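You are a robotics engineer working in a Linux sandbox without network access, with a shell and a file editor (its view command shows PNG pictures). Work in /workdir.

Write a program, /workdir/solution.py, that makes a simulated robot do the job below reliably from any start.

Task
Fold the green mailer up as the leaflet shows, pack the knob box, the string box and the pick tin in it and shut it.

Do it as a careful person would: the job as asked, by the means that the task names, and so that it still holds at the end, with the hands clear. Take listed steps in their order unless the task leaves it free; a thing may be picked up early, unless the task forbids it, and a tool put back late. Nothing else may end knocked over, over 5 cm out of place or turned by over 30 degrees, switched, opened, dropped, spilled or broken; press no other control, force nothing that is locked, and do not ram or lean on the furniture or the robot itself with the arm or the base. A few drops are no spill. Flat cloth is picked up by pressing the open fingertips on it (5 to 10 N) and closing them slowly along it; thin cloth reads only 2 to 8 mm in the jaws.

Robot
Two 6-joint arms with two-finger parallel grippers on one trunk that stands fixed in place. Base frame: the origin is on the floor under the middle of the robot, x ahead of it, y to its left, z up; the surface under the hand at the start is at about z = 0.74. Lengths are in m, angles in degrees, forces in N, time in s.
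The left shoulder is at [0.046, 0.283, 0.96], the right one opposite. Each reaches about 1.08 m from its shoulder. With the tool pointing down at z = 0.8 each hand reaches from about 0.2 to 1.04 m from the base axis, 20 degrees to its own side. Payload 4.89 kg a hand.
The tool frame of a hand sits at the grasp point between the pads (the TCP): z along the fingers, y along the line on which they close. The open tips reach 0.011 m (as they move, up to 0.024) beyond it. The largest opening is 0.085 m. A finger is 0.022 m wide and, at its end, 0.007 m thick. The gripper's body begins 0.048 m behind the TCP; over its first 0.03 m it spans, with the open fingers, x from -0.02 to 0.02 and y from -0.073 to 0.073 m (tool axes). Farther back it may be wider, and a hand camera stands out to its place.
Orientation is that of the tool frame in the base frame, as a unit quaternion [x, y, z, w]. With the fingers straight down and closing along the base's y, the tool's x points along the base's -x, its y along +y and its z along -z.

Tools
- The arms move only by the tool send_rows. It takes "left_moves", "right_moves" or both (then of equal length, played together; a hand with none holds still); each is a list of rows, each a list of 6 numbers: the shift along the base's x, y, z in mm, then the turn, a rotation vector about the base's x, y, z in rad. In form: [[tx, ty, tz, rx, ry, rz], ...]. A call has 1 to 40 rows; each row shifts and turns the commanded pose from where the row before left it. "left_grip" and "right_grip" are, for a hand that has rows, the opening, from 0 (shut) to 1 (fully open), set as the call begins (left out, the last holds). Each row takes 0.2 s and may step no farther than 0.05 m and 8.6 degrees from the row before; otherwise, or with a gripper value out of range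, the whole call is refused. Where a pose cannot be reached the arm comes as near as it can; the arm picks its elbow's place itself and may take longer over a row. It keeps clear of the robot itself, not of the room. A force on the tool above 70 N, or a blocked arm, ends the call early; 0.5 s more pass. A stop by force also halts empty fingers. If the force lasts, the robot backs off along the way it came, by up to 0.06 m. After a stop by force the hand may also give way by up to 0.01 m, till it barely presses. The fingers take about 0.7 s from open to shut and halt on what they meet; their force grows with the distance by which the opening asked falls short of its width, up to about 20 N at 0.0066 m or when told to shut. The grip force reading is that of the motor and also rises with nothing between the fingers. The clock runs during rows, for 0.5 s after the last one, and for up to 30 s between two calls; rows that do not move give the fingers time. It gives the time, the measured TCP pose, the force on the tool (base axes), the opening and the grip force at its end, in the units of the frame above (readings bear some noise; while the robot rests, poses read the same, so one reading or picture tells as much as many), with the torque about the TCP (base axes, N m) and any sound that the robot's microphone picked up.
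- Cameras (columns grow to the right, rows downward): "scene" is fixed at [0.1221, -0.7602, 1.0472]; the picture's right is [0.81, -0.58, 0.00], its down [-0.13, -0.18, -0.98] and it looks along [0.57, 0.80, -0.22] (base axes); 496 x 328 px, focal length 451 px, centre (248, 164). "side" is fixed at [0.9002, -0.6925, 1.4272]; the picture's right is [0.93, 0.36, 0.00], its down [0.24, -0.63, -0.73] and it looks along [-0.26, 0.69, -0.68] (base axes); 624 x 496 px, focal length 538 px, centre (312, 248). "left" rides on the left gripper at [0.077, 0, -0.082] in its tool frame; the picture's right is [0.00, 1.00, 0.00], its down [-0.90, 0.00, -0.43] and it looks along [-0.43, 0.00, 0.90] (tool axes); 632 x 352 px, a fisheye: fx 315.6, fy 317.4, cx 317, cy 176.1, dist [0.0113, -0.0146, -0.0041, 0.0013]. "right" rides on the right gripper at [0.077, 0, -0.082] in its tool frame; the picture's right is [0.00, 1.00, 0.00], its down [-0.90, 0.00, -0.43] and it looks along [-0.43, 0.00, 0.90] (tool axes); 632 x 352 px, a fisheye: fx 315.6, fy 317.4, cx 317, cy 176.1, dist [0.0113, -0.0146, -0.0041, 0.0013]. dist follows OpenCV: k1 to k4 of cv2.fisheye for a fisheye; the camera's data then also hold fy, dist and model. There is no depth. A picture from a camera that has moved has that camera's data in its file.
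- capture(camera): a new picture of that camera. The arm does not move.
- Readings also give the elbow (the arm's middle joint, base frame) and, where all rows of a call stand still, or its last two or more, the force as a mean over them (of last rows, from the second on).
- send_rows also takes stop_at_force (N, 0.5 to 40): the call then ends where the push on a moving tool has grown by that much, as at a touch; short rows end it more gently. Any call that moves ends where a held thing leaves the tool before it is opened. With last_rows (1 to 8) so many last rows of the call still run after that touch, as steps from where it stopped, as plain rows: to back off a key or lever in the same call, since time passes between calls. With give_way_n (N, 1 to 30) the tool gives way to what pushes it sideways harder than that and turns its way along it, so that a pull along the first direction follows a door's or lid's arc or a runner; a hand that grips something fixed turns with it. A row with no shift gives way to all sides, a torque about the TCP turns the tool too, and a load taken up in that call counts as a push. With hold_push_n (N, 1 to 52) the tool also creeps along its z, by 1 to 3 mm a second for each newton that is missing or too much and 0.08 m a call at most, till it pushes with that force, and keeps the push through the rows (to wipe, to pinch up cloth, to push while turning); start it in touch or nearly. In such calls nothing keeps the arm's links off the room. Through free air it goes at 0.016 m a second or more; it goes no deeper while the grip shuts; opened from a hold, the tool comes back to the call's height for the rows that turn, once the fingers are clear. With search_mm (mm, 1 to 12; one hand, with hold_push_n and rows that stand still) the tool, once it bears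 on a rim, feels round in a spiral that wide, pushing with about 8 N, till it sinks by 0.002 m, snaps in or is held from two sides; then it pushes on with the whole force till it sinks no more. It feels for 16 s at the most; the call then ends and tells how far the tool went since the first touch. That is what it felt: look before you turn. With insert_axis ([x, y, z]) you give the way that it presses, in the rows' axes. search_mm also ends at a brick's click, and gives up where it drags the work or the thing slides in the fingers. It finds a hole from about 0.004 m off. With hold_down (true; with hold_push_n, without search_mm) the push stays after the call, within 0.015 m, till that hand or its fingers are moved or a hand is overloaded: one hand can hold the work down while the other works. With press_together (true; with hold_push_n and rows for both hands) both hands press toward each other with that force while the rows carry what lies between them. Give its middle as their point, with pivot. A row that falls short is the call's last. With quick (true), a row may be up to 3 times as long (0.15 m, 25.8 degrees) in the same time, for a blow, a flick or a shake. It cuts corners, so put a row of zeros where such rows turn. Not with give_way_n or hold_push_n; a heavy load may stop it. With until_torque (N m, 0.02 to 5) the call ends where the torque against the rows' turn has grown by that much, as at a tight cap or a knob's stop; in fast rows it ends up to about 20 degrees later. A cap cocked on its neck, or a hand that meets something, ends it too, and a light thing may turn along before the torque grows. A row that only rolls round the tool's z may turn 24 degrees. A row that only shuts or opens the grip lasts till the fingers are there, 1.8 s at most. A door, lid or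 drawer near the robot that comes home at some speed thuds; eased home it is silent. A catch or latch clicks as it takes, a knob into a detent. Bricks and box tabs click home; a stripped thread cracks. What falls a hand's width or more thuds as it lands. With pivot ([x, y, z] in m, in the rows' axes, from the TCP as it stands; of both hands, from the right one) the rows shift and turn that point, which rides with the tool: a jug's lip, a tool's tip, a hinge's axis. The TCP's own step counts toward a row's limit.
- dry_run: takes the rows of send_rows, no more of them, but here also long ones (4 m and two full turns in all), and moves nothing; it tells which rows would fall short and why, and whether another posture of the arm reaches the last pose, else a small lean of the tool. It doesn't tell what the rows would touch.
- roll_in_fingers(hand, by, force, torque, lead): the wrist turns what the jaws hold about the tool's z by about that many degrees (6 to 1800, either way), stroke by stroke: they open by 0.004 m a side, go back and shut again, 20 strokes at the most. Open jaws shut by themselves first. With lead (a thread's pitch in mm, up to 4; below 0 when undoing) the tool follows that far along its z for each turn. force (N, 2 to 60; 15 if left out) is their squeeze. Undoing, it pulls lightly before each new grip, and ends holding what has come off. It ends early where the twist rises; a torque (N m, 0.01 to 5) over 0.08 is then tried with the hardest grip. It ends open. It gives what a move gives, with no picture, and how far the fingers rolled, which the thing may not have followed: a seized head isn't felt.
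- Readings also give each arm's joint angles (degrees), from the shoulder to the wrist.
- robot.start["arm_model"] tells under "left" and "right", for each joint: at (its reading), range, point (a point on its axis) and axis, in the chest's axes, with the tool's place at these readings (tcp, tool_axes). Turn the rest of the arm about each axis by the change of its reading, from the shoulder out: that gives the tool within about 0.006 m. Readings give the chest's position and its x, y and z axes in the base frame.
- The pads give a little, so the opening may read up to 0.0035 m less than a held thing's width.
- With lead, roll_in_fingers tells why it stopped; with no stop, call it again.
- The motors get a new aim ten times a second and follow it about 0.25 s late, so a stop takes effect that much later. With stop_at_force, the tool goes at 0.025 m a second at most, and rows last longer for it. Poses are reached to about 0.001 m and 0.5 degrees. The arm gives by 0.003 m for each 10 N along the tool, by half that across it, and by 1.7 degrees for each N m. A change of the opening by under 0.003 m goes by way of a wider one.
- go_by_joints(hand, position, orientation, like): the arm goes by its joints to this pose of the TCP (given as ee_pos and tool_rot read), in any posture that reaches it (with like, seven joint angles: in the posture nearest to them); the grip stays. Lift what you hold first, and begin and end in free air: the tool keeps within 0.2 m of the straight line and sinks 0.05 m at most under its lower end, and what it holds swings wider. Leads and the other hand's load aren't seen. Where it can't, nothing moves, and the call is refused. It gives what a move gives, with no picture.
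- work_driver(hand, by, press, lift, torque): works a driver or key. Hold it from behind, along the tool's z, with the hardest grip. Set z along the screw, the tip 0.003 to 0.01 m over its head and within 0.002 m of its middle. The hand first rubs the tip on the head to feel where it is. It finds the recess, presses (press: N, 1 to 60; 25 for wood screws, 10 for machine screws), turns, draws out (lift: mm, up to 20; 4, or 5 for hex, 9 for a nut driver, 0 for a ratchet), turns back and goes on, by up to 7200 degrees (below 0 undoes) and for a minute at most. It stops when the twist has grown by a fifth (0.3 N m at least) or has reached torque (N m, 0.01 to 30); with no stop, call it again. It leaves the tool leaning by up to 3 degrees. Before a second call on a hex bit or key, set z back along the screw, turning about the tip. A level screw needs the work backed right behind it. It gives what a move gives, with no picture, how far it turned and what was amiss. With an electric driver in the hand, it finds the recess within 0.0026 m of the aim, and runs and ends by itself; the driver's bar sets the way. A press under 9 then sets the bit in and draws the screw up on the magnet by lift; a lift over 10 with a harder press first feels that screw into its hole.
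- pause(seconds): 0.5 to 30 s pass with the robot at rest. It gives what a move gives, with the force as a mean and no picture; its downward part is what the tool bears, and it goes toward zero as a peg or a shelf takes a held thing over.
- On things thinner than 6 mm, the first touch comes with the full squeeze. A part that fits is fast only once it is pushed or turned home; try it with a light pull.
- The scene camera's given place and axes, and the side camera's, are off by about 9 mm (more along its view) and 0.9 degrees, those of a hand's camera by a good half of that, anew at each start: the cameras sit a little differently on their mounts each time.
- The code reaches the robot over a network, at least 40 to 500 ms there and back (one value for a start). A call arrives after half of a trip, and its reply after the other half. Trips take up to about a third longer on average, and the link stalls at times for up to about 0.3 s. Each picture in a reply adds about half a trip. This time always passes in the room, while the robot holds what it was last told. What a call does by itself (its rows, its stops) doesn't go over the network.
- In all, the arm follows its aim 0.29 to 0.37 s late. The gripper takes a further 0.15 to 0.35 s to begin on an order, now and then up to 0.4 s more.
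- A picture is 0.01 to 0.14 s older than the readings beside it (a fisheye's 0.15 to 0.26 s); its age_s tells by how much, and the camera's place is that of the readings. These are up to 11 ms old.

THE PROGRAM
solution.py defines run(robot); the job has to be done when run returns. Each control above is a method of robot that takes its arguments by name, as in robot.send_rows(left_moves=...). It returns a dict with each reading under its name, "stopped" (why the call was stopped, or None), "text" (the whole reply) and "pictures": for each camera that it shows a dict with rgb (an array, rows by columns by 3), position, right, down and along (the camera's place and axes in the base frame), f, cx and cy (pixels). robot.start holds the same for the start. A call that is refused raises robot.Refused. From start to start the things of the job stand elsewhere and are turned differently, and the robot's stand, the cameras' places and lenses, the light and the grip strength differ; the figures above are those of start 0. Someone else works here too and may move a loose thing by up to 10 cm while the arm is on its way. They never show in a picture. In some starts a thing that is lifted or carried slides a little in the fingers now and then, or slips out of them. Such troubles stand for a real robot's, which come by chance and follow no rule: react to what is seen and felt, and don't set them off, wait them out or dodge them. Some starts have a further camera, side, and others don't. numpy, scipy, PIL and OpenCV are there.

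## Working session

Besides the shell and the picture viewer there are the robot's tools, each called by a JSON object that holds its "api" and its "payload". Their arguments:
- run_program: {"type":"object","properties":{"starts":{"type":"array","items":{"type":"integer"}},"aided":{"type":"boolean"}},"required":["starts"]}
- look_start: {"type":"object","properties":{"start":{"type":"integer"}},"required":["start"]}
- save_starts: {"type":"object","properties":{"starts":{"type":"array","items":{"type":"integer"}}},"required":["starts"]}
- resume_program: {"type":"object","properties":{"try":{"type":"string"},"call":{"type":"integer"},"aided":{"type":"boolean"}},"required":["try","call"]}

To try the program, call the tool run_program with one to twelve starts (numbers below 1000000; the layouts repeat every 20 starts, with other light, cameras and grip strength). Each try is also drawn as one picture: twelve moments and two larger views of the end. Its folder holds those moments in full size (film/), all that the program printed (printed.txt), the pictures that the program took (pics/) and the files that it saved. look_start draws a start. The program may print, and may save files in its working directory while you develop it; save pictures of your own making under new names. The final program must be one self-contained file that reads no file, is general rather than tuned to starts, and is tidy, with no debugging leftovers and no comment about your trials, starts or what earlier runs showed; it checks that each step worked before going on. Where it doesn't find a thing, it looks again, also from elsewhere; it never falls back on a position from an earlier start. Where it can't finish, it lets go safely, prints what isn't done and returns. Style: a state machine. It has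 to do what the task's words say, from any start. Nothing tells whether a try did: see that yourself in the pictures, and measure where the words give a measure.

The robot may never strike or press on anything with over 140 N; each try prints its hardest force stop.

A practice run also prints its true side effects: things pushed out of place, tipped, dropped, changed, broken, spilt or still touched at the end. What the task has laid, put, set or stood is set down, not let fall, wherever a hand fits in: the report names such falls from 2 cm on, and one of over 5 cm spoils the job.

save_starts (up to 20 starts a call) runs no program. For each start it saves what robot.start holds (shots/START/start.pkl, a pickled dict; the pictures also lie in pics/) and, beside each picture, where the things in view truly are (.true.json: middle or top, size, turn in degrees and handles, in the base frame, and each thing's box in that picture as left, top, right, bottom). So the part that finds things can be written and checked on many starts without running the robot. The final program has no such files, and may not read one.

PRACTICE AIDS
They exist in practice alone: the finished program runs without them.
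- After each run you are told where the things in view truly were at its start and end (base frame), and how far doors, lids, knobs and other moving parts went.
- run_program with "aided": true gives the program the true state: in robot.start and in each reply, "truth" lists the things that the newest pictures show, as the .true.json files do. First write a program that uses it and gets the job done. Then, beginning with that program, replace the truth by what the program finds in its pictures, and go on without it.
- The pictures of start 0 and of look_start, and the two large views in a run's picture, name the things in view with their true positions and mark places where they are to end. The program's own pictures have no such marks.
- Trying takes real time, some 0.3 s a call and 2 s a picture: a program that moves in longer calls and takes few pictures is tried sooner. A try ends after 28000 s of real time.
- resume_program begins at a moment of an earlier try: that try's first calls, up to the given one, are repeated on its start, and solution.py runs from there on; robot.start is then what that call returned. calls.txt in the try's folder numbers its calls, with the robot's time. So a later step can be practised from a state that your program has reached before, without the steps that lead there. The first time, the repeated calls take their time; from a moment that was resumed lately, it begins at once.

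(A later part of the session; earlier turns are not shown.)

{"api": "run_program", "payload": {"starts": [202,512,601,603,609,611,614,616,617,619,602,612], "aided": true}}

```text
start 202: the program ran to its end; ended at 1146 s after 561 calls; force stops 1, the hardest at 85 N; side effects: none; picture: runs/049_start202/film.png
truly, at the start (base frame, m): green mailer middle [0.721, -0.076, 0.741], turned 75.0 degrees; knob box middle [0.962, -0.126, 0.751], turned -82.0 degrees; green mailer inside top [0.717, -0.074, 0.743], turned 75.0 degrees; string box middle [0.679, 0.175, 0.749], turned 74.0 degrees; pick tin middle [0.913, 0.027, 0.748], turned -16.0 degrees; green mailer right lid wing middle [0.592, 0.072, 0.741], turned to 0.0 degrees (shut 90.0, open 0.0); green mailer right back ear middle [0.673, 0.059, 0.741], turned to 0.0 degrees (shut 90.0, open 0.0); green mailer tuck flap middle [0.49, -0.014, 0.741], turned to -0.0 degrees (shut 90.0, open 0.0); green mailer left lid wing middle [0.536, -0.139, 0.741], turned to 0.0 degrees (shut 90.0, open 0.0); green mailer left back ear middle [0.613, -0.168, 0.741], turned to 0.0 degrees (shut 90.0, open 0.0); green mailer lid middle [0.564, -0.033, 0.741], turned to -0.0 degrees (shut 90.0, open 0.0); green mailer left wall top middle [0.679, -0.233, 0.741], turned to -0.0 degrees (shut 90.0, open 0.0); green mailer left inner wall middle [0.67, -0.265, 0.741], turned to -0.0 degrees (shut 90.0, open 0.0); green mailer left outer wall middle [0.687, -0.2, 0.741], turned to -0.0 degrees (shut 90.0, open 0.0); green mailer right inner wall middle [0.772, 0.114, 0.741], turned to -0.0 degrees (shut 90.0, open 0.0); green mailer right wall top middle [0.763, 0.082, 0.741], turned to -0.0 degrees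 (shut 90.0, open 0.0)
truly, at the end (base frame, m): green mailer middle [0.516, -0.142, 0.741], turned -84.0 degrees; knob box middle [0.518, -0.142, 0.754], turned 5.0 degrees; green mailer inside top [0.52, -0.141, 0.743], turned -84.0 degrees; string box middle [0.526, -0.188, 0.752], turned 3.0 degrees; pick tin middle [0.519, -0.099, 0.751], turned 5.0 degrees; green mailer right wall top middle [0.527, -0.236, 0.802], turned to 93.4 degrees (shut 90.0, open 0.0); green mailer left wall top middle [0.506, -0.047, 0.803], turned to 84.6 degrees (shut 90.0, open 0.0); green mailer right front ear middle [0.497, -0.24, 0.772], turned to 89.4 degrees (shut 90.0, open 0.0); green mailer right outer wall middle [0.527, -0.24, 0.772], turned to 89.6 degrees (shut 90.0, open 0.0); green mailer left front ear middle [0.475, -0.051, 0.772], turned to 89.4 degrees (shut 90.0, open 0.0); green mailer left outer wall middle [0.505, -0.044, 0.772], turned to 89.6 degrees (shut 90.0, open 0.0); green mailer right inner wall middle [0.527, -0.232, 0.772], turned to 85.9 degrees (shut 90.0, open 0.0); green mailer right lid wing middle [0.527, -0.226, 0.778], turned to 95.6 degrees (shut 90.0, open 0.0); green mailer left inner wall middle [0.506, -0.051, 0.773], turned to 94.7 degrees (shut 90.0, open 0.0); green mailer left lid wing middle [0.508, -0.056, 0.778], turned to 93.5 degrees (shut 90.0, open 0.0); green mailer right back ear middle [0.555, -0.233, 0.77], turned to 89.5 degrees (shut 90.0, open 0.0)
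truly, parts that move: green mailer right lid wing turns from 90 (shut) to 0 (open) degrees: 0 at the start, -0.1 to 167.6 on the way, 95.6 at the end; green mailer right back ear turns from 90 (shut) to 0 (open) degrees: 0 at the start, -67.3 to 165.4 on the way, 89.5 at the end; green mailer tuck flap turns from 90 (shut) to 0 (open) degrees: -0 at the start, -0 to 113.8 on the way, 88.3 at the end; green mailer left lid wing turns from 90 (shut) to 0 (open) degrees: 0 at the start, -0.1 to 166.6 on the way, 93.5 at the end; green mailer left back ear turns from 90 (shut) to 0 (open) degrees: 0 at the start, -67.3 to 165 on the way, 89.5 at the end; green mailer lid turns from 90 (shut) to 0 (open) degrees: -0 at the start, -15 to 91.4 on the way, 91.2 at the end; green mailer left wall top turns from 90 (shut) to 0 (open) degrees: -0 at the start, -0.2 to 99.1 on the way, 84.6 at the end; green mailer left inner wall turns from 90 (shut) to 0 (open) degrees: -0 at the start, -0 to 110.6 on the way, 94.7 at the end
Could not lock the right side wall: a move was stopped (stopped in row 10 (right hand): the force on the tool passed its limit at 85 N (the readings are from after the stop); the commanded pose is now the measured one).
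undone []

start 512: the program ran to its end; ended at 1069 s after 524 calls; force stops 0; side effects: parts box left side is still touched; parts box left inner is still touched; picture: runs/049_start512/film.png
truly, at the start (base frame, m): green mailer middle [0.691, -0.154, 0.741], turned 108.0 degrees; knob box middle [0.805, 0.001, 0.751], turned 170.0 degrees; green mailer inside top [0.687, -0.155, 0.743], turned 108.0 degrees; string box middle [0.387, 0.073, 0.749], turned 78.0 degrees; pick tin middle [0.778, 0.086, 0.748], turned 147.0 degrees; green mailer left lid wing middle [0.571, -0.309, 0.741], turned to 0.0 degrees (shut 90.0, open 0.0); green mailer left back ear middle [0.651, -0.291, 0.741], turned to 0.0 degrees (shut 90.0, open 0.0); green mailer tuck flap middle [0.464, -0.229, 0.741], turned to -0.0 degrees (shut 90.0, open 0.0); green mailer lid middle [0.537, -0.205, 0.741], turned to -0.0 degrees (shut 90.0, open 0.0); tailpiece middle [0.61, 0.27, 0.746], turned -93.0 degrees; green mailer back wall middle [0.613, -0.18, 0.741], turned to -0.0 degrees (shut 90.0, open 0.0); green mailer right inner wall middle [0.629, 0.032, 0.741], turned to -0.0 degrees (shut 90.0, open 0.0); green mailer left outer wall middle [0.731, -0.276, 0.741], turned to -0.0 degrees (shut 90.0, open 0.0); green mailer left wall top middle [0.742, -0.309, 0.741], turned to -0.0 degrees (shut 90.0, open 0.0); green mailer right wall top middle [0.64, 0.001, 0.741], turned to -0.0 degrees (shut 90.0, open 0.0); saddle bridge middle [0.61, 0.333, 0.747], turned -87.0 degrees
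truly, at the end (base frame, m): green mailer middle [0.534, -0.173, 0.741], turned -98.0 degrees; knob box middle [0.541, -0.169, 0.754], turned 172.0 degrees; green mailer inside top [0.538, -0.174, 0.743], turned -98.0 degrees; string box middle [0.532, -0.22, 0.752], turned 169.0 degrees; pick tin middle [0.55, -0.128, 0.751], turned 171.0 degrees; green mailer left wall top middle [0.546, -0.079, 0.803], turned to 87.1 degrees (shut 90.0, open 0.0); green mailer left front ear middle [0.517, -0.075, 0.771], turned to 89.5 degrees (shut 90.0, open 0.0); green mailer left inner wall middle [0.546, -0.082, 0.773], turned to 93.3 degrees (shut 90.0, open 0.0); green mailer left outer wall middle [0.547, -0.076, 0.772], turned to 89.8 degrees (shut 90.0, open 0.0); green mailer left back ear middle [0.578, -0.083, 0.773], turned to 89.5 degrees (shut 90.0, open 0.0); green mailer front wall middle [0.482, -0.167, 0.772], turned to 88.7 degrees (shut 90.0, open 0.0); green mailer left lid wing middle [0.611, -0.073, 0.852], turned to 0.0 degrees (shut 90.0, open 0.0); green mailer back wall middle [0.588, -0.181, 0.772], turned to 84.6 degrees (shut 90.0, open 0.0); green mailer right wall top middle [0.521, -0.268, 0.802], turned to 93.5 degrees (shut 90.0, open 0.0); green mailer right lid wing middle [0.564, -0.261, 0.855], turned to 100.0 degrees (shut 90.0, open 0.0); green mailer lid middle [0.596, -0.182, 0.852], turned to -1.5 degrees (shut 90.0, open 0.0)
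truly, parts that move: green mailer left lid wing turns from 90 (shut) to 0 (open) degrees: 0 at the start, -0.1 to 0.4 on the way, 0 at the end; green mailer left back ear turns from 90 (shut) to 0 (open) degrees: 0 at the start, -63.6 to 169.9 on the way, 89.5 at the end; green mailer tuck flap turns from 90 (shut) to 0 (open) degrees: -0 at the start, -0 to 87.2 on the way, 42.4 at the end; green mailer lid turns from 90 (shut) to 0 (open) degrees: -0 at the start, -12.6 to 8.5 on the way, -1.5 at the end; green mailer back wall turns from 90 (shut) to 0 (open) degrees: -0 at the start, -0.1 to 158.4 on the way, 84.6 at the end; green mailer right inner wall turns from 90 (shut) to 0 (open) degrees: -0 at the start, -0 to 110.6 on the way, 85.8 at the end; green mailer left outer wall turns from 90 (shut) to 0 (open) degrees: -0 at the start, -0.2 to 90.4 on the way, 89.8 at the end; green mailer left wall top turns from 90 (shut) to 0 (open) degrees: -0 at the start, -0.3 to 99 on the way, 87.1 at the end
Could not turn the mailer to the robot: the knob box has been moved.
Could not pack the string box: the left hand did not get where it was sent.
Could not fold in the right wing: a wing of the lid does not stay folded in.
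Could not fold in the right wing: a wing of the lid does not stay folded in.
stop

start 601: the program ran to its end; ended at 1049 s after 492 calls; force stops 0; side effects: none; picture: runs/049_start601/film.png
truly, at the start (base frame, m): green mailer middle [0.635, -0.074, 0.741], turned -100.0 degrees; knob box middle [0.542, 0.2, 0.751], turned -157.0 degrees; green mailer inside top [0.639, -0.075, 0.743], turned -100.0 degrees; string box middle [0.8, 0.252, 0.749], turned 34.0 degrees; pick tin middle [0.78, 0.137, 0.748], turned 134.0 degrees; saddle bridge middle [0.66, 0.433, 0.747], turned -87.0 degrees; tailpiece middle [0.66, 0.37, 0.746], turned -93.0 degrees; dome knob middle [0.76, 0.433, 0.749], turned -90.0 degrees; thumbwheel middle [0.79, 0.36, 0.765], turned -90.0 degrees; dome knob middle [0.818, 0.433, 0.749], turned -90.0 degrees; thumbwheel middle [0.83, 0.36, 0.765], turned -90.0 degrees; thumbwheel block middle [0.83, 0.36, 0.754], turned -90.0 degrees; green mailer right front ear middle [0.535, -0.175, 0.741], turned to -0.0 degrees (shut 90.0, open 0.0); green mailer front wall middle [0.555, -0.059, 0.741], turned to 0.0 degrees (shut 90.0, open 0.0); switch tip middle [0.87, 0.36, 0.763], turned -90.0 degrees; green mailer right outer wall middle [0.612, -0.201, 0.741], turned to -0.0 degrees (shut 90.0, open 0.0)
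truly, at the end (base frame, m): green mailer middle [0.49, -0.068, 0.741], turned -85.0 degrees; knob box middle [0.495, -0.065, 0.754], turned -172.0 degrees; green mailer inside top [0.494, -0.068, 0.743], turned -85.0 degrees; string box middle [0.5, -0.113, 0.752], turned 2.0 degrees; pick tin middle [0.49, -0.023, 0.751], turned -172.0 degrees; green mailer right wall top middle [0.499, -0.163, 0.803], turned to 89.8 degrees (shut 90.0, open 0.0); green mailer left wall top middle [0.482, 0.026, 0.803], turned to 87.7 degrees (shut 90.0, open 0.0); green mailer right front ear middle [0.469, -0.166, 0.771], turned to 89.4 degrees (shut 90.0, open 0.0); green mailer right outer wall middle [0.499, -0.167, 0.772], turned to 89.5 degrees (shut 90.0, open 0.0); green mailer left front ear middle [0.453, 0.024, 0.771], turned to 89.4 degrees (shut 90.0, open 0.0); green mailer left outer wall middle [0.482, 0.03, 0.772], turned to 89.5 degrees (shut 90.0, open 0.0); green mailer right inner wall middle [0.498, -0.16, 0.773], turned to 89.6 degrees (shut 90.0, open 0.0); green mailer right lid wing middle [0.499, -0.154, 0.778], turned to 93.0 degrees (shut 90.0, open 0.0); green mailer left lid wing middle [0.484, 0.018, 0.778], turned to 90.1 degrees (shut 90.0, open 0.0); green mailer left inner wall middle [0.482, 0.023, 0.773], turned to 91.6 degrees (shut 90.0, open 0.0); green mailer right back ear middle [0.527, -0.161, 0.77], turned to 89.5 degrees (shut 90.0, open 0.0)
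truly, parts that move: green mailer right front ear turns from 90 (shut) to 0 (open) degrees: -0 at the start, -70 to 166.9 on the way, 89.4 at the end; green mailer front wall turns from 90 (shut) to 0 (open) degrees: 0 at the start, 0 to 158.7 on the way, 89.2 at the end; green mailer right outer wall turns from 90 (shut) to 0 (open) degrees: -0 at the start, -0.2 to 90.3 on the way, 89.5 at the end; green mailer right wall top turns from 90 (shut) to 0 (open) degrees: -0 at the start, -0.4 to 98.2 on the way, 89.8 at the end; green mailer right inner wall turns from 90 (shut) to 0 (open) degrees: -0 at the start, -0 to 110.2 on the way, 89.6 at the end; green mailer left front ear turns from 90 (shut) to 0 (open) degrees: -0 at the start, -70 to 169 on the way, 89.4 at the end; green mailer left wall top turns from 90 (shut) to 0 (open) degrees: -0 at the start, -0.4 to 98.9 on the way, 87.7 at the end; green mailer left inner wall turns from 90 (shut) to 0 (open) degrees: -0 at the start, -0 to 110.3 on the way, 91.6 at the end
undone []

start 603: the program ran to its end; ended at 1197 s after 518 calls; force stops 0; side effects: none; picture: runs/049_start603/film.png
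truly, at the start (base frame, m): green mailer middle [0.614, -0.218, 0.741], turned -22.0 degrees; knob box middle [0.462, 0.084, 0.751], turned -78.0 degrees; green mailer inside top [0.616, -0.214, 0.743], turned -22.0 degrees; string box middle [0.442, 0.206, 0.749], turned -22.0 degrees; pick tin middle [0.8, 0.121, 0.748], turned 50.0 degrees; tailpiece middle [0.56, 0.27, 0.746], turned -93.0 degrees; green mailer right front ear middle [0.693, -0.336, 0.741], turned to -0.0 degrees (shut 90.0, open 0.0); thumbwheel middle [0.69, 0.26, 0.765], turned -90.0 degrees; saddle bridge middle [0.56, 0.333, 0.747], turned -87.0 degrees; green mailer right wall top middle [0.765, -0.278, 0.741], turned to -0.0 degrees (shut 90.0, open 0.0); green mailer right outer wall middle [0.734, -0.266, 0.741], turned to -0.0 degrees (shut 90.0, open 0.0); green mailer right inner wall middle [0.796, -0.291, 0.741], turned to -0.0 degrees (shut 90.0, open 0.0); green mailer front wall middle [0.584, -0.294, 0.741], turned to 0.0 degrees (shut 90.0, open 0.0); thumbwheel middle [0.73, 0.26, 0.765], turned -90.0 degrees; dome knob middle [0.66, 0.333, 0.749], turned -90.0 degrees; thumbwheel block middle [0.73, 0.26, 0.754], turned -90.0 degrees
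truly, at the end (base frame, m): green mailer middle [0.494, -0.167, 0.741], turned -85.0 degrees; knob box middle [0.499, -0.159, 0.754], turned 4.0 degrees; green mailer inside top [0.498, -0.166, 0.743], turned -85.0 degrees; string box middle [0.505, -0.211, 0.752], turned 3.0 degrees; pick tin middle [0.496, -0.117, 0.751], turned 4.0 degrees; green mailer right wall top middle [0.503, -0.261, 0.803], turned to 89.6 degrees (shut 90.0, open 0.0); green mailer left wall top middle [0.485, -0.072, 0.803], turned to 86.4 degrees (shut 90.0, open 0.0); green mailer right front ear middle [0.473, -0.264, 0.771], turned to 89.4 degrees (shut 90.0, open 0.0); green mailer right outer wall middle [0.503, -0.265, 0.772], turned to 89.5 degrees (shut 90.0, open 0.0); green mailer right lid wing middle [0.503, -0.252, 0.779], turned to 93.1 degrees (shut 90.0, open 0.0); green mailer right inner wall middle [0.502, -0.258, 0.773], turned to 89.7 degrees (shut 90.0, open 0.0); green mailer left front ear middle [0.456, -0.075, 0.771], turned to 89.5 degrees (shut 90.0, open 0.0); green mailer left outer wall middle [0.485, -0.068, 0.772], turned to 89.6 degrees (shut 90.0, open 0.0); green mailer left inner wall middle [0.485, -0.076, 0.773], turned to 92.9 degrees (shut 90.0, open 0.0); green mailer left lid wing middle [0.487, -0.081, 0.779], turned to 91.9 degrees (shut 90.0, open 0.0); green mailer right back ear middle [0.531, -0.259, 0.77], turned to 89.5 degrees (shut 90.0, open 0.0)
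truly, parts that move: green mailer right front ear turns from 90 (shut) to 0 (open) degrees: -0 at the start, -68.8 to 166.2 on the way, 89.4 at the end; green mailer right wall top turns from 90 (shut) to 0 (open) degrees: -0 at the start, -0.3 to 99.1 on the way, 89.6 at the end; green mailer right outer wall turns from 90 (shut) to 0 (open) degrees: -0 at the start, -0.2 to 90.4 on the way, 89.5 at the end; green mailer right inner wall turns from 90 (shut) to 0 (open) degrees: -0 at the start, -0 to 109.7 on the way, 89.7 at the end; green mailer front wall turns from 90 (shut) to 0 (open) degrees: 0 at the start, 0 to 158.4 on the way, 89.1 at the end; green mailer left front ear turns from 90 (shut) to 0 (open) degrees: -0 at the start, -68.8 to 171.6 on the way, 89.5 at the end; green mailer left wall top turns from 90 (shut) to 0 (open) degrees: -0 at the start, -0.3 to 98.2 on the way, 86.4 at the end; green mailer left outer wall turns from 90 (shut) to 0 (open) degrees: -0 at the start, -0.2 to 90.4 on the way, 89.6 at the end
undone []

start 609: the program ran to its end; ended at 1120 s after 530 calls; force stops 0; side effects: none; picture: runs/049_start609/film.png
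truly, at the start (base frame, m): green mailer middle [0.539, -0.17, 0.741], turned 50.0 degrees; knob box middle [0.555, 0.136, 0.751], turned -38.0 degrees; green mailer inside top [0.536, -0.168, 0.743], turned 50.0 degrees; string box middle [0.799, 0.172, 0.749], turned -91.0 degrees; pick tin middle [0.726, 0.119, 0.748], turned -3.0 degrees; green mailer left front ear middle [0.524, -0.312, 0.741], turned to -0.0 degrees (shut 90.0, open 0.0); green mailer front wall middle [0.601, -0.223, 0.741], turned to 0.0 degrees (shut 90.0, open 0.0); green mailer left outer wall middle [0.455, -0.269, 0.741], turned to -0.0 degrees (shut 90.0, open 0.0); green mailer left wall top middle [0.433, -0.294, 0.741], turned to -0.0 degrees (shut 90.0, open 0.0); green mailer left inner wall middle [0.412, -0.32, 0.741], turned to -0.0 degrees (shut 90.0, open 0.0); green mailer left back ear middle [0.401, -0.208, 0.741], turned to 0.0 degrees (shut 90.0, open 0.0); green mailer right lid wing middle [0.486, 0.018, 0.741], turned to 0.0 degrees (shut 90.0, open 0.0); green mailer back wall middle [0.476, -0.117, 0.741], turned to -0.0 degrees (shut 90.0, open 0.0); tailpiece middle [0.61, 0.32, 0.746], turned -93.0 degrees; green mailer right front ear middle [0.676, -0.133, 0.741], turned to -0.0 degrees (shut 90.0, open 0.0); green mailer right back ear middle [0.553, -0.029, 0.741], turned to 0.0 degrees (shut 90.0, open 0.0)
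truly, at the end (base frame, m): green mailer middle [0.482, -0.135, 0.741], turned -84.0 degrees; knob box middle [0.489, -0.129, 0.754], turned 4.0 degrees; green mailer inside top [0.486, -0.134, 0.743], turned -84.0 degrees; string box middle [0.492, -0.179, 0.752], turned 3.0 degrees; pick tin middle [0.483, -0.086, 0.751], turned 6.0 degrees; green mailer right wall top middle [0.492, -0.229, 0.802], turned to 90.9 degrees (shut 90.0, open 0.0); green mailer left wall top middle [0.473, -0.04, 0.803], turned to 86.4 degrees (shut 90.0, open 0.0); green mailer right front ear middle [0.461, -0.232, 0.772], turned to 89.4 degrees (shut 90.0, open 0.0); green mailer right outer wall middle [0.492, -0.233, 0.772], turned to 89.5 degrees (shut 90.0, open 0.0); green mailer left front ear middle [0.443, -0.043, 0.772], turned to 89.7 degrees (shut 90.0, open 0.0); green mailer left outer wall middle [0.473, -0.036, 0.772], turned to 89.6 degrees (shut 90.0, open 0.0); green mailer right inner wall middle [0.491, -0.225, 0.773], turned to 88.4 degrees (shut 90.0, open 0.0); green mailer right lid wing middle [0.492, -0.22, 0.778], turned to 92.8 degrees (shut 90.0, open 0.0); green mailer left inner wall middle [0.473, -0.044, 0.773], turned to 93.0 degrees (shut 90.0, open 0.0); green mailer left lid wing middle [0.475, -0.049, 0.778], turned to 93.6 degrees (shut 90.0, open 0.0); green mailer right back ear middle [0.52, -0.226, 0.77], turned to 89.5 degrees (shut 90.0, open 0.0)
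truly, parts that move: green mailer left front ear turns from 90 (shut) to 0 (open) degrees: -0 at the start, -68.7 to 169.4 on the way, 89.7 at the end; green mailer front wall turns from 90 (shut) to 0 (open) degrees: 0 at the start, 0 to 158.3 on the way, 87.4 at the end; green mailer left outer wall turns from 90 (shut) to 0 (open) degrees: -0 at the start, -0.2 to 90.4 on the way, 89.6 at the end; green mailer left wall top turns from 90 (shut) to 0 (open) degrees: -0 at the start, -0.2 to 98.9 on the way, 86.4 at the end; green mailer left inner wall turns from 90 (shut) to 0 (open) degrees: -0 at the start, -0 to 109.7 on the way, 93 at the end; green mailer left back ear turns from 90 (shut) to 0 (open) degrees: 0 at the start, -67.4 to 168.1 on the way, 89.5 at the end; green mailer right lid wing turns from 90 (shut) to 0 (open) degrees: 0 at the start, -0.1 to 166.4 on the way, 92.8 at the end; green mailer back wall turns from 90 (shut) to 0 (open) degrees: -0 at the start, -0.1 to 159.4 on the way, 91.3 at the end
undone []

start 611: the program ran to its end; ended at 1107 s after 516 calls; force stops 1, the hardest at 70 N; side effects: none; picture: runs/049_start611/film.png
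truly, at the start (base frame, m): green mailer middle [0.57, -0.145, 0.741], turned -150.0 degrees; knob box middle [0.459, 0.082, 0.751], turned -58.0 degrees; green mailer inside top [0.572, -0.149, 0.743], turned -150.0 degrees; string box middle [0.572, 0.17, 0.749], turned 167.0 degrees; pick tin middle [0.79, 0.1, 0.748], turned 7.0 degrees; thumbwheel middle [0.74, 0.26, 0.765], turned -90.0 degrees; dome knob middle [0.71, 0.333, 0.749], turned -90.0 degrees; thumbwheel middle [0.78, 0.26, 0.765], turned -90.0 degrees; dome knob middle [0.768, 0.333, 0.749], turned -90.0 degrees; thumbwheel block middle [0.78, 0.26, 0.754], turned -90.0 degrees; saddle bridge middle [0.61, 0.333, 0.747], turned -87.0 degrees; switch tip middle [0.82, 0.26, 0.763], turned -90.0 degrees; tailpiece middle [0.61, 0.27, 0.746], turned -93.0 degrees; green mailer back wall middle [0.611, -0.216, 0.741], turned to -0.0 degrees (shut 90.0, open 0.0); green mailer lid middle [0.652, -0.286, 0.741], turned to -0.0 degrees (shut 90.0, open 0.0); dome knob middle [0.826, 0.333, 0.749], turned -90.0 degrees
truly, at the end (base frame, m): green mailer middle [0.495, -0.163, 0.741], turned -87.0 degrees; knob box middle [0.5, -0.158, 0.754], turned 5.0 degrees; green mailer inside top [0.499, -0.163, 0.743], turned -87.0 degrees; string box middle [0.502, -0.207, 0.752], turned -180.0 degrees; pick tin middle [0.496, -0.115, 0.751], turned 5.0 degrees; green mailer right wall top middle [0.5, -0.258, 0.802], turned to 92.5 degrees (shut 90.0, open 0.0); green mailer left wall top middle [0.489, -0.068, 0.803], turned to 85.9 degrees (shut 90.0, open 0.0); green mailer right front ear middle [0.471, -0.26, 0.771], turned to 89.4 degrees (shut 90.0, open 0.0); green mailer right outer wall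 middle [0.501, -0.261, 0.772], turned to 89.6 degrees (shut 90.0, open 0.0); green mailer left front ear middle [0.46, -0.07, 0.771], turned to 89.5 degrees (shut 90.0, open 0.0); green mailer left outer wall middle [0.489, -0.065, 0.772], turned to 89.6 degrees (shut 90.0, open 0.0); green mailer right inner wall middle [0.5, -0.254, 0.773], turned to 86.8 degrees (shut 90.0, open 0.0); green mailer right lid wing middle [0.501, -0.249, 0.778], turned to 93.2 degrees (shut 90.0, open 0.0); green mailer left inner wall middle [0.49, -0.072, 0.773], turned to 93.4 degrees (shut 90.0, open 0.0); green mailer left lid wing middle [0.491, -0.078, 0.778], turned to 93.9 degrees (shut 90.0, open 0.0); green mailer right back ear middle [0.529, -0.256, 0.77], turned to 89.5 degrees (shut 90.0, open 0.0)
truly, parts that move: green mailer back wall turns from 90 (shut) to 0 (open) degrees: -0 at the start, -0 to 157 on the way, 91.2 at the end; green mailer lid turns from 90 (shut) to 0 (open) degrees: -0 at the start, -10.2 to 91.4 on the way, 91.3 at the end; green mailer right back ear turns from 90 (shut) to 0 (open) degrees: 0 at the start, -57.9 to 166.8 on the way, 89.5 at the end; green mailer right lid wing turns from 90 (shut) to 0 (open) degrees: 0 at the start, -0.1 to 165 on the way, 93.2 at the end; green mailer right inner wall turns from 90 (shut) to 0 (open) degrees: -0 at the start, -0 to 100.2 on the way, 86.8 at the end; green mailer right wall top turns from 90 (shut) to 0 (open) degrees: -0 at the start, -0.2 to 99 on the way, 92.5 at the end; green mailer right outer wall turns from 90 (shut) to 0 (open) degrees: -0 at the start, -0.2 to 90.4 on the way, 89.6 at the end; green mailer right front ear turns from 90 (shut) to 0 (open) degrees: -0 at the start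, -67.2 to 170.9 on the way, 89.4 at the end
Could not fold up the front wall: a move was stopped (stopped in row 4 (right hand): the force on the tool passed its limit at 70 N (the readings are from after the stop); the commanded pose is now the measured one).
undone []

start 614: the program ran to its end; ended at 1109 s after 528 calls; force stops 1, the hardest at 70 N; side effects: none; picture: runs/049_start614/film.png
truly, at the start (base frame, m): green mailer middle [0.493, -0.163, 0.741], turned -82.0 degrees; knob box middle [0.46, 0.192, 0.751], turned -141.0 degrees; green mailer inside top [0.497, -0.163, 0.743], turned -82.0 degrees; string box middle [0.725, 0.044, 0.749], turned 26.0 degrees; pick tin middle [0.621, 0.091, 0.748], turned 115.0 degrees; tailpiece middle [0.61, 0.22, 0.746], turned -93.0 degrees; saddle bridge middle [0.61, 0.283, 0.747], turned -87.0 degrees; green mailer right back ear middle [0.589, -0.268, 0.741], turned to 0.0 degrees (shut 90.0, open 0.0); green mailer right lid wing middle [0.669, -0.248, 0.741], turned to 0.0 degrees (shut 90.0, open 0.0); green mailer right inner wall middle [0.521, -0.357, 0.741], turned to -0.0 degrees (shut 90.0, open 0.0); green mailer left inner wall middle [0.465, 0.031, 0.741], turned to -0.0 degrees (shut 90.0, open 0.0); green mailer right wall top middle [0.516, -0.324, 0.741], turned to -0.0 degrees (shut 90.0, open 0.0); thumbwheel middle [0.74, 0.21, 0.765], turned -90.0 degrees; green mailer right outer wall middle [0.511, -0.291, 0.741], turned to -0.0 degrees (shut 90.0, open 0.0); dome knob middle [0.71, 0.283, 0.749], turned -90.0 degrees; green mailer left wall top middle [0.469, -0.002, 0.741], turned to -0.0 degrees (shut 90.0, open 0.0)
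truly, at the end (base frame, m): green mailer middle [0.496, -0.219, 0.741], turned -85.0 degrees; knob box middle [0.503, -0.215, 0.754], turned -172.0 degrees; green mailer inside top [0.5, -0.219, 0.743], turned -85.0 degrees; string box middle [0.506, -0.265, 0.752], turned 3.0 degrees; pick tin middle [0.498, -0.173, 0.751], turned -172.0 degrees; green mailer right wall top middle [0.505, -0.314, 0.802], turned to 91.4 degrees (shut 90.0, open 0.0); green mailer left wall top middle [0.488, -0.125, 0.803], turned to 87.9 degrees (shut 90.0, open 0.0); green mailer right front ear middle [0.475, -0.317, 0.771], turned to 89.4 degrees (shut 90.0, open 0.0); green mailer right outer wall middle [0.505, -0.318, 0.772], turned to 89.5 degrees (shut 90.0, open 0.0); green mailer right inner wall middle [0.504, -0.311, 0.773], turned to 87.9 degrees (shut 90.0, open 0.0); green mailer right lid wing middle [0.505, -0.304, 0.778], turned to 96.1 degrees (shut 90.0, open 0.0); green mailer left outer wall middle [0.488, -0.121, 0.772], turned to 89.6 degrees (shut 90.0, open 0.0); green mailer left front ear middle [0.459, -0.127, 0.771], turned to 89.8 degrees (shut 90.0, open 0.0); green mailer left inner wall middle [0.488, -0.128, 0.773], turned to 91.4 degrees (shut 90.0, open 0.0); green mailer left lid wing middle [0.49, -0.133, 0.778], turned to 90.7 degrees (shut 90.0, open 0.0); green mailer right back ear middle [0.533, -0.312, 0.77], turned to 89.5 degrees (shut 90.0, open 0.0)
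truly, parts that move: green mailer right back ear turns from 90 (shut) to 0 (open) degrees: 0 at the start, -68.6 to 165.7 on the way, 89.5 at the end; green mailer right lid wing turns from 90 (shut) to 0 (open) degrees: 0 at the start, 0 to 171.9 on the way, 96.1 at the end; green mailer right inner wall turns from 90 (shut) to 0 (open) degrees: -0 at the start, -0 to 111.2 on the way, 87.9 at the end; green mailer left inner wall turns from 90 (shut) to 0 (open) degrees: -0 at the start, -0 to 99.4 on the way, 91.4 at the end; green mailer right wall top turns from 90 (shut) to 0 (open) degrees: -0 at the start, -0.2 to 99 on the way, 91.4 at the end; green mailer right outer wall turns from 90 (shut) to 0 (open) degrees: -0 at the start, -0.2 to 90.5 on the way, 89.5 at the end; green mailer left wall top turns from 90 (shut) to 0 (open) degrees: -0 at the start, -0.2 to 99.2 on the way, 87.9 at the end; green mailer right front ear turns from 90 (shut) to 0 (open) degrees: -0 at the start, -64.8 to 170.4 on the way, 89.4 at the end
Could not fold up the front wall: a move was stopped (stopped in row 4 (right hand): the force on the tool passed its limit at 70 N (the readings are from after the stop); the commanded pose is now the measured one).
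Could not pack the pick tin: the pick tin was missed.
Could not pack the knob box: the knob box left the fingers.
Could not pack the knob box: the knob box left the fingers.
undone []

start 616: the program ran to its end; ended at 1112 s after 502 calls; force stops 0; side effects: none; picture: runs/049_start616/film.png
truly, at the start (base frame, m): green mailer middle [0.48, -0.156, 0.741], turned -81.0 degrees; knob box middle [0.541, 0.128, 0.751], turned 80.0 degrees; green mailer inside top [0.484, -0.156, 0.743], turned -81.0 degrees; string box middle [0.64, 0.177, 0.749], turned 0.0 degrees; pick tin middle [0.421, 0.128, 0.748], turned 144.0 degrees; tailpiece middle [0.56, 0.27, 0.746], turned -93.0 degrees; green mailer back wall middle [0.561, -0.143, 0.741], turned to -0.0 degrees (shut 90.0, open 0.0); green mailer right back ear middle [0.578, -0.26, 0.741], turned to 0.0 degrees (shut 90.0, open 0.0); green mailer right lid wing middle [0.658, -0.239, 0.741], turned to 0.0 degrees (shut 90.0, open 0.0); saddle bridge middle [0.56, 0.333, 0.747], turned -87.0 degrees; green mailer lid middle [0.641, -0.131, 0.741], turned to -0.0 degrees (shut 90.0, open 0.0); green mailer right outer wall middle [0.5, -0.284, 0.741], turned to -0.0 degrees (shut 90.0, open 0.0); thumbwheel middle [0.69, 0.26, 0.765], turned -90.0 degrees; green mailer right wall top middle [0.506, -0.317, 0.741], turned to -0.0 degrees (shut 90.0, open 0.0); green mailer right inner wall middle [0.511, -0.35, 0.741], turned to -0.0 degrees (shut 90.0, open 0.0); dome knob middle [0.66, 0.333, 0.749], turned -90.0 degrees
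truly, at the end (base frame, m): green mailer middle [0.489, -0.162, 0.741], turned -83.0 degrees; knob box middle [0.495, -0.157, 0.754], turned -174.0 degrees; green mailer inside top [0.493, -0.162, 0.743], turned -83.0 degrees; string box middle [0.502, -0.204, 0.752], turned 3.0 degrees; pick tin middle [0.491, -0.114, 0.751], turned -174.0 degrees; green mailer right wall top middle [0.5, -0.257, 0.803], turned to 89.6 degrees (shut 90.0, open 0.0); green mailer left wall top middle [0.478, -0.068, 0.803], turned to 88.7 degrees (shut 90.0, open 0.0); green mailer right front ear middle [0.471, -0.26, 0.771], turned to 89.4 degrees (shut 90.0, open 0.0); green mailer right outer wall middle [0.5, -0.26, 0.772], turned to 89.5 degrees (shut 90.0, open 0.0); green mailer right lid wing middle [0.5, -0.248, 0.778], turned to 91.3 degrees (shut 90.0, open 0.0); green mailer right inner wall middle [0.499, -0.253, 0.773], turned to 89.7 degrees (shut 90.0, open 0.0); green mailer left front ear middle [0.448, -0.071, 0.771], turned to 89.4 degrees (shut 90.0, open 0.0); green mailer left outer wall middle [0.477, -0.064, 0.772], turned to 89.5 degrees (shut 90.0, open 0.0); green mailer left inner wall middle [0.478, -0.072, 0.773], turned to 90.6 degrees (shut 90.0, open 0.0); green mailer left lid wing middle [0.48, -0.076, 0.778], turned to 91.6 degrees (shut 90.0, open 0.0); green mailer right back ear middle [0.528, -0.253, 0.77], turned to 89.5 degrees (shut 90.0, open 0.0)
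truly, parts that move: green mailer back wall turns from 90 (shut) to 0 (open) degrees: -0 at the start, -0 to 156.2 on the way, 91.3 at the end; green mailer right back ear turns from 90 (shut) to 0 (open) degrees: 0 at the start, -54.7 to 166.9 on the way, 89.5 at the end; green mailer right lid wing turns from 90 (shut) to 0 (open) degrees: 0 at the start, 0 to 162.5 on the way, 91.3 at the end; green mailer lid turns from 90 (shut) to 0 (open) degrees: -0 at the start, -8.7 to 91.4 on the way, 91.2 at the end; green mailer right outer wall turns from 90 (shut) to 0 (open) degrees: -0 at the start, -0.2 to 90.4 on the way, 89.5 at the end; green mailer right wall top turns from 90 (shut) to 0 (open) degrees: -0 at the start, -0.3 to 98.2 on the way, 89.6 at the end; green mailer right inner wall turns from 90 (shut) to 0 (open) degrees: -0 at the start, -0 to 110.7 on the way, 89.7 at the end; green mailer tuck flap turns from 90 (shut) to 0 (open) degrees: -0 at the start, -0 to 119.6 on the way, 88.4 at the end
undone []

start 617: the program ran to its end; ended at 1223 s after 522 calls; force stops 1, the hardest at 70 N; side effects: none; picture: runs/049_start617/film.png
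truly, at the start (base frame, m): green mailer middle [0.486, -0.126, 0.741], turned 13.0 degrees; knob box middle [0.678, 0.069, 0.751], turned 173.0 degrees; green mailer inside top [0.485, -0.122, 0.743], turned 13.0 degrees; string box middle [0.489, 0.221, 0.749], turned 135.0 degrees; pick tin middle [0.734, 0.208, 0.748], turned -152.0 degrees; tailpiece middle [0.56, 0.32, 0.746], turned -93.0 degrees; thumbwheel middle [0.69, 0.31, 0.765], turned -90.0 degrees; green mailer right front ear middle [0.618, -0.179, 0.741], turned to -0.0 degrees (shut 90.0, open 0.0); saddle bridge middle [0.56, 0.383, 0.747], turned -87.0 degrees; thumbwheel middle [0.73, 0.31, 0.765], turned -90.0 degrees; green mailer front wall middle [0.504, -0.206, 0.741], turned to 0.0 degrees (shut 90.0, open 0.0); green mailer right outer wall middle [0.612, -0.097, 0.741], turned to -0.0 degrees (shut 90.0, open 0.0); dome knob middle [0.66, 0.383, 0.749], turned -90.0 degrees; green mailer right wall top middle [0.645, -0.09, 0.741], turned to -0.0 degrees (shut 90.0, open 0.0); thumbwheel block middle [0.73, 0.31, 0.754], turned -90.0 degrees; green mailer right lid wing middle [0.557, 0.057, 0.741], turned to 0.0 degrees (shut 90.0, open 0.0)
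truly, at the end (base frame, m): green mailer middle [0.488, -0.125, 0.741], turned -84.0 degrees; knob box middle [0.495, -0.122, 0.754], turned -171.0 degrees; green mailer inside top [0.492, -0.125, 0.743], turned -84.0 degrees; string box middle [0.499, -0.17, 0.752], turned -176.0 degrees; pick tin middle [0.489, -0.08, 0.751], turned -169.0 degrees; green mailer right wall top middle [0.497, -0.22, 0.802], turned to 91.1 degrees (shut 90.0, open 0.0); green mailer left wall top middle [0.479, -0.03, 0.803], turned to 89.5 degrees (shut 90.0, open 0.0); green mailer right front ear middle [0.468, -0.223, 0.771], turned to 89.4 degrees (shut 90.0, open 0.0); green mailer right outer wall middle [0.498, -0.223, 0.772], turned to 89.5 degrees (shut 90.0, open 0.0); green mailer left front ear middle [0.449, -0.033, 0.771], turned to 89.4 degrees (shut 90.0, open 0.0); green mailer left outer wall middle [0.478, -0.027, 0.772], turned to 89.5 degrees (shut 90.0, open 0.0); green mailer right inner wall middle [0.497, -0.216, 0.773], turned to 88.3 degrees (shut 90.0, open 0.0); green mailer right lid wing middle [0.498, -0.21, 0.778], turned to 95.2 degrees (shut 90.0, open 0.0); green mailer left inner wall middle [0.479, -0.034, 0.773], turned to 89.8 degrees (shut 90.0, open 0.0); green mailer left lid wing middle [0.481, -0.04, 0.778], turned to 93.9 degrees (shut 90.0, open 0.0); green mailer right back ear middle [0.526, -0.217, 0.77], turned to 89.5 degrees (shut 90.0, open 0.0)
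truly, parts that move: green mailer right front ear turns from 90 (shut) to 0 (open) degrees: -0 at the start, -68.6 to 167.5 on the way, 89.4 at the end; green mailer front wall turns from 90 (shut) to 0 (open) degrees: 0 at the start, 0 to 158.3 on the way, 89.2 at the end; green mailer right outer wall turns from 90 (shut) to 0 (open) degrees: -0 at the start, -0.2 to 90.4 on the way, 89.5 at the end; green mailer right wall top turns from 90 (shut) to 0 (open) degrees: -0 at the start, -0.4 to 98.9 on the way, 91.1 at the end; green mailer right lid wing turns from 90 (shut) to 0 (open) degrees: 0 at the start, 0 to 167.4 on the way, 95.2 at the end; green mailer right inner wall turns from 90 (shut) to 0 (open) degrees: -0 at the start, -0 to 111 on the way, 88.3 at the end; green mailer right back ear turns from 90 (shut) to 0 (open) degrees: 0 at the start, -58 to 164.7 on the way, 89.5 at the end; green mailer tuck flap turns from 90 (shut) to 0 (open) degrees: -0 at the start, -0 to 114.3 on the way, 88.4 at the end
Could not turn the mailer to the robot: a move was stopped (stopped in row 31 (right hand): the force on the tool passed its limit at 70 N (the readings are from after the stop); the commanded pose is now the measured one).
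undone []

start 619: the program ran to its end; ended at 76 s after 44 calls; force stops 0; side effects: none; picture: runs/049_start619/film.png
truly, at the start (base frame, m): green mailer middle [0.629, -0.132, 0.741], turned 126.0 degrees; knob box middle [0.427, 0.125, 0.751], turned -171.0 degrees; green mailer inside top [0.626, -0.135, 0.743], turned 126.0 degrees; string box middle [0.616, 0.179, 0.749], turned 9.0 degrees; pick tin middle [0.78, 0.157, 0.748], turned -86.0 degrees; green mailer back wall middle [0.562, -0.18, 0.741], turned to -0.0 degrees (shut 90.0, open 0.0); green mailer lid middle [0.497, -0.227, 0.741], turned to -0.0 degrees (shut 90.0, open 0.0); green mailer right back ear middle [0.495, -0.084, 0.741], turned to 0.0 degrees (shut 90.0, open 0.0); green mailer right lid wing middle [0.433, -0.138, 0.741], turned to 0.0 degrees (shut 90.0, open 0.0); green mailer right outer wall middle [0.554, -0.027, 0.741], turned to -0.0 degrees (shut 90.0, open 0.0); green mailer left back ear middle [0.632, -0.275, 0.741], turned to 0.0 degrees (shut 90.0, open 0.0); green mailer tuck flap middle [0.434, -0.272, 0.741], turned to -0.0 degrees (shut 90.0, open 0.0); green mailer left lid wing middle [0.56, -0.316, 0.741], turned to 0.0 degrees (shut 90.0, open 0.0); green mailer right wall top middle [0.534, 0.0, 0.741], turned to -0.0 degrees (shut 90.0, open 0.0); green mailer front wall middle [0.695, -0.085, 0.741], turned to 0.0 degrees (shut 90.0, open 0.0); green mailer left outer wall middle [0.704, -0.237, 0.741], turned to -0.0 degrees (shut 90.0, open 0.0)
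truly, at the end (base frame, m): green mailer middle [0.595, -0.11, 0.742], turned -176.0 degrees; knob box middle [0.427, 0.125, 0.751], turned -171.0 degrees; green mailer inside top [0.596, -0.114, 0.743], turned -176.0 degrees; string box middle [0.616, 0.179, 0.749], turned 9.0 degrees; pick tin middle [0.78, 0.157, 0.748], turned -86.0 degrees; green mailer tuck flap middle [0.613, -0.349, 0.742], turned to 0.2 degrees (shut 90.0, open 0.0); green mailer lid middle [0.607, -0.272, 0.741], turned to 0.0 degrees (shut 90.0, open 0.0); green mailer front wall middle [0.589, -0.029, 0.742], turned to 0.2 degrees (shut 90.0, open 0.0); green mailer right lid wing middle [0.498, -0.28, 0.742], turned to 0.1 degrees (shut 90.0, open 0.0); green mailer left front ear middle [0.707, -0.021, 0.742], turned to 0.1 degrees (shut 90.0, open 0.0); green mailer left lid wing middle [0.716, -0.264, 0.742], turned to 0.0 degrees (shut 90.0, open 0.0); green mailer back wall middle [0.601, -0.192, 0.742], turned to -0.0 degrees (shut 90.0, open 0.0); green mailer right front ear middle [0.472, -0.038, 0.742], turned to -0.0 degrees (shut 90.0, open 0.0); green mailer right back ear middle [0.484, -0.199, 0.742], turned to 0.1 degrees (shut 90.0, open 0.0); green mailer left outer wall middle [0.724, -0.101, 0.742], turned to 0.0 degrees (shut 90.0, open 0.0); green mailer left back ear middle [0.718, -0.182, 0.742], turned to 0.1 degrees (shut 90.0, open 0.0)
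truly, parts that move: green mailer back wall turns from 90 (shut) to 0 (open) degrees: -0 at the start, -0 to -0 on the way, -0 at the end; green mailer lid turns from 90 (shut) to 0 (open) degrees: -0 at the start, -0 to -0 on the way, 0 at the end; green mailer right back ear turns from 90 (shut) to 0 (open) degrees: 0 at the start, 0 to 0.1 on the way, 0.1 at the end; green mailer right lid wing turns from 90 (shut) to 0 (open) degrees: 0 at the start, 0 to 0.1 on the way, 0.1 at the end; green mailer right outer wall turns from 90 (shut) to 0 (open) degrees: -0 at the start, -0 to 0.3 on the way, 0.3 at the end; green mailer left back ear turns from 90 (shut) to 0 (open) degrees: 0 at the start, 0 to 0.1 on the way, 0.1 at the end; green mailer tuck flap turns from 90 (shut) to 0 (open) degrees: -0 at the start, -0 to 0.2 on the way, 0.2 at the end; green mailer left lid wing turns from 90 (shut) to 0 (open) degrees: 0 at the start, -0.1 to 0 on the way, 0 at the end
Could not turn the mailer to the robot: the knob box has been moved.
Could not turn the mailer to the robot: the knob box has been moved.
Could not turn the mailer to the robot: the knob box has been moved.
Could not turn the mailer to the robot: the knob box has been moved.
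stop

start 602: the program ran to its end; ended at 1089 s after 527 calls; force stops 0; side effects: none; picture: runs/049_start602/film.png
truly, at the start (base frame, m): green mailer middle [0.721, -0.076, 0.741], turned 75.0 degrees; knob box middle [0.962, -0.126, 0.751], turned -82.0 degrees; green mailer inside top [0.717, -0.074, 0.743], turned 75.0 degrees; string box middle [0.679, 0.175, 0.749], turned 74.0 degrees; pick tin middle [0.913, 0.027, 0.748], turned -16.0 degrees; green mailer right inner wall middle [0.772, 0.114, 0.741], turned to -0.0 degrees (shut 90.0, open 0.0); green mailer left inner wall middle [0.67, -0.265, 0.741], turned to -0.0 degrees (shut 90.0, open 0.0); green mailer left wall top middle [0.679, -0.233, 0.741], turned to -0.0 degrees (shut 90.0, open 0.0); green mailer right wall top middle [0.763, 0.082, 0.741], turned to -0.0 degrees (shut 90.0, open 0.0); green mailer right back ear middle [0.673, 0.059, 0.741], turned to 0.0 degrees (shut 90.0, open 0.0); green mailer left outer wall middle [0.687, -0.2, 0.741], turned to -0.0 degrees (shut 90.0, open 0.0); green mailer left back ear middle [0.613, -0.168, 0.741], turned to 0.0 degrees (shut 90.0, open 0.0); green mailer right lid wing middle [0.592, 0.072, 0.741], turned to 0.0 degrees (shut 90.0, open 0.0); green mailer right outer wall middle [0.754, 0.049, 0.741], turned to -0.0 degrees (shut 90.0, open 0.0); green mailer left front ear middle [0.768, -0.21, 0.741], turned to -0.0 degrees (shut 90.0, open 0.0); green mailer left lid wing middle [0.536, -0.139, 0.741], turned to 0.0 degrees (shut 90.0, open 0.0)
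truly, at the end (base frame, m): green mailer middle [0.512, -0.13, 0.741], turned -84.0 degrees; knob box middle [0.518, -0.125, 0.754], turned 4.0 degrees; green mailer inside top [0.516, -0.13, 0.743], turned -84.0 degrees; string box middle [0.523, -0.174, 0.752], turned 3.0 degrees; pick tin middle [0.511, -0.083, 0.751], turned 4.0 degrees; green mailer right wall top middle [0.521, -0.225, 0.803], turned to 87.4 degrees (shut 90.0, open 0.0); green mailer left wall top middle [0.502, -0.036, 0.803], turned to 85.8 degrees (shut 90.0, open 0.0); green mailer right front ear middle [0.491, -0.228, 0.772], turned to 89.4 degrees (shut 90.0, open 0.0); green mailer right outer wall middle [0.521, -0.228, 0.772], turned to 89.5 degrees (shut 90.0, open 0.0); green mailer right inner wall middle [0.521, -0.221, 0.773], turned to 91.9 degrees (shut 90.0, open 0.0); green mailer right lid wing middle [0.521, -0.215, 0.778], turned to 94.3 degrees (shut 90.0, open 0.0); green mailer left front ear middle [0.472, -0.039, 0.772], turned to 89.4 degrees (shut 90.0, open 0.0); green mailer left outer wall middle [0.502, -0.032, 0.772], turned to 89.6 degrees (shut 90.0, open 0.0); green mailer left inner wall middle [0.503, -0.039, 0.773], turned to 93.5 degrees (shut 90.0, open 0.0); green mailer left lid wing middle [0.504, -0.044, 0.778], turned to 90.6 degrees (shut 90.0, open 0.0); green mailer right back ear middle [0.549, -0.222, 0.77], turned to 89.5 degrees (shut 90.0, open 0.0)
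truly, parts that move: green mailer right inner wall turns from 90 (shut) to 0 (open) degrees: -0 at the start, -0 to 110.1 on the way, 91.9 at the end; green mailer left inner wall turns from 90 (shut) to 0 (open) degrees: -0 at the start, -0 to 109.7 on the way, 93.5 at the end; green mailer left wall top turns from 90 (shut) to 0 (open) degrees: -0 at the start, -0.2 to 99.1 on the way, 85.8 at the end; green mailer right wall top turns from 90 (shut) to 0 (open) degrees: -0 at the start, -0.4 to 99 on the way, 87.4 at the end; green mailer right back ear turns from 90 (shut) to 0 (open) degrees: 0 at the start, -65.7 to 172 on the way, 89.5 at the end; green mailer left outer wall turns from 90 (shut) to 0 (open) degrees: -0 at the start, -0.2 to 90.4 on the way, 89.6 at the end; green mailer left back ear turns from 90 (shut) to 0 (open) degrees: 0 at the start, -65.7 to 169.6 on the way, 89.5 at the end; green mailer right lid wing turns from 90 (shut) to 0 (open) degrees: 0 at the start, -0.1 to 167.2 on the way, 94.3 at the end
undone []

start 612: the program ran to its end; ended at 1104 s after 512 calls; force stops 0; side effects: none; picture: runs/049_start612/film.png
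truly, at the start (base frame, m): green mailer middle [0.691, -0.154, 0.741], turned 108.0 degrees; knob box middle [0.805, 0.001, 0.751], turned 169.0 degrees; green mailer inside top [0.687, -0.156, 0.743], turned 108.0 degrees; string box middle [0.387, 0.073, 0.749], turned 78.0 degrees; pick tin middle [0.778, 0.086, 0.748], turned 147.0 degrees; tailpiece middle [0.61, 0.27, 0.746], turned -93.0 degrees; thumbwheel middle [0.74, 0.26, 0.765], turned -90.0 degrees; green mailer right inner wall middle [0.629, 0.032, 0.741], turned to -0.0 degrees (shut 90.0, open 0.0); saddle bridge middle [0.61, 0.333, 0.747], turned -87.0 degrees; thumbwheel middle [0.78, 0.26, 0.765], turned -90.0 degrees; dome knob middle [0.71, 0.333, 0.749], turned -90.0 degrees; green mailer right wall top middle [0.64, 0.0, 0.741], turned to -0.0 degrees (shut 90.0, open 0.0); thumbwheel block middle [0.78, 0.26, 0.754], turned -90.0 degrees; green mailer back wall middle [0.613, -0.18, 0.741], turned to -0.0 degrees (shut 90.0, open 0.0); green mailer left back ear middle [0.651, -0.291, 0.741], turned to 0.0 degrees (shut 90.0, open 0.0); green mailer lid middle [0.536, -0.205, 0.741], turned to -0.0 degrees (shut 90.0, open 0.0)
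truly, at the end (base frame, m): green mailer middle [0.498, -0.154, 0.741], turned -88.0 degrees; knob box middle [0.505, -0.149, 0.754], turned -180.0 degrees; green mailer inside top [0.502, -0.154, 0.743], turned -88.0 degrees; string box middle [0.507, -0.199, 0.752], turned -1.0 degrees; pick tin middle [0.506, -0.107, 0.751], turned -180.0 degrees; green mailer right wall top middle [0.5, -0.249, 0.803], turned to 87.3 degrees (shut 90.0, open 0.0); green mailer left wall top middle [0.495, -0.059, 0.803], turned to 88.7 degrees (shut 90.0, open 0.0); green mailer right front ear middle [0.471, -0.25, 0.771], turned to 89.4 degrees (shut 90.0, open 0.0); green mailer right outer wall middle [0.501, -0.253, 0.772], turned to 89.5 degrees (shut 90.0, open 0.0); green mailer left front ear middle [0.466, -0.06, 0.771], turned to 89.4 degrees (shut 90.0, open 0.0); green mailer left outer wall middle [0.495, -0.056, 0.772], turned to 89.5 degrees (shut 90.0, open 0.0); green mailer right inner wall middle [0.5, -0.246, 0.773], turned to 92.0 degrees (shut 90.0, open 0.0); green mailer right lid wing middle [0.501, -0.24, 0.778], turned to 93.1 degrees (shut 90.0, open 0.0); green mailer left inner wall middle [0.495, -0.063, 0.773], turned to 90.6 degrees (shut 90.0, open 0.0); green mailer left lid wing middle [0.497, -0.069, 0.778], turned to 93.3 degrees (shut 90.0, open 0.0); green mailer right back ear middle [0.529, -0.249, 0.77], turned to 89.5 degrees (shut 90.0, open 0.0)
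truly, parts that move: green mailer right inner wall turns from 90 (shut) to 0 (open) degrees: -0 at the start, -0 to 110.5 on the way, 92 at the end; green mailer right wall top turns from 90 (shut) to 0 (open) degrees: -0 at the start, -0.2 to 98.8 on the way, 87.3 at the end; green mailer back wall turns from 90 (shut) to 0 (open) degrees: -0 at the start, -0 to 156.5 on the way, 91.2 at the end; green mailer left back ear turns from 90 (shut) to 0 (open) degrees: 0 at the start, -55.7 to 167.3 on the way, 89.5 at the end; green mailer lid turns from 90 (shut) to 0 (open) degrees: -0 at the start, -9.2 to 91.4 on the way, 91.3 at the end; green mailer left lid wing turns from 90 (shut) to 0 (open) degrees: 0 at the start, -0.1 to 166 on the way, 93.3 at the end; green mailer left outer wall turns from 90 (shut) to 0 (open) degrees: -0 at the start, -0.2 to 90.4 on the way, 89.5 at the end; green mailer tuck flap turns from 90 (shut) to 0 (open) degrees: -0 at the start, -0 to 117.9 on the way, 88.3 at the end
undone []
```

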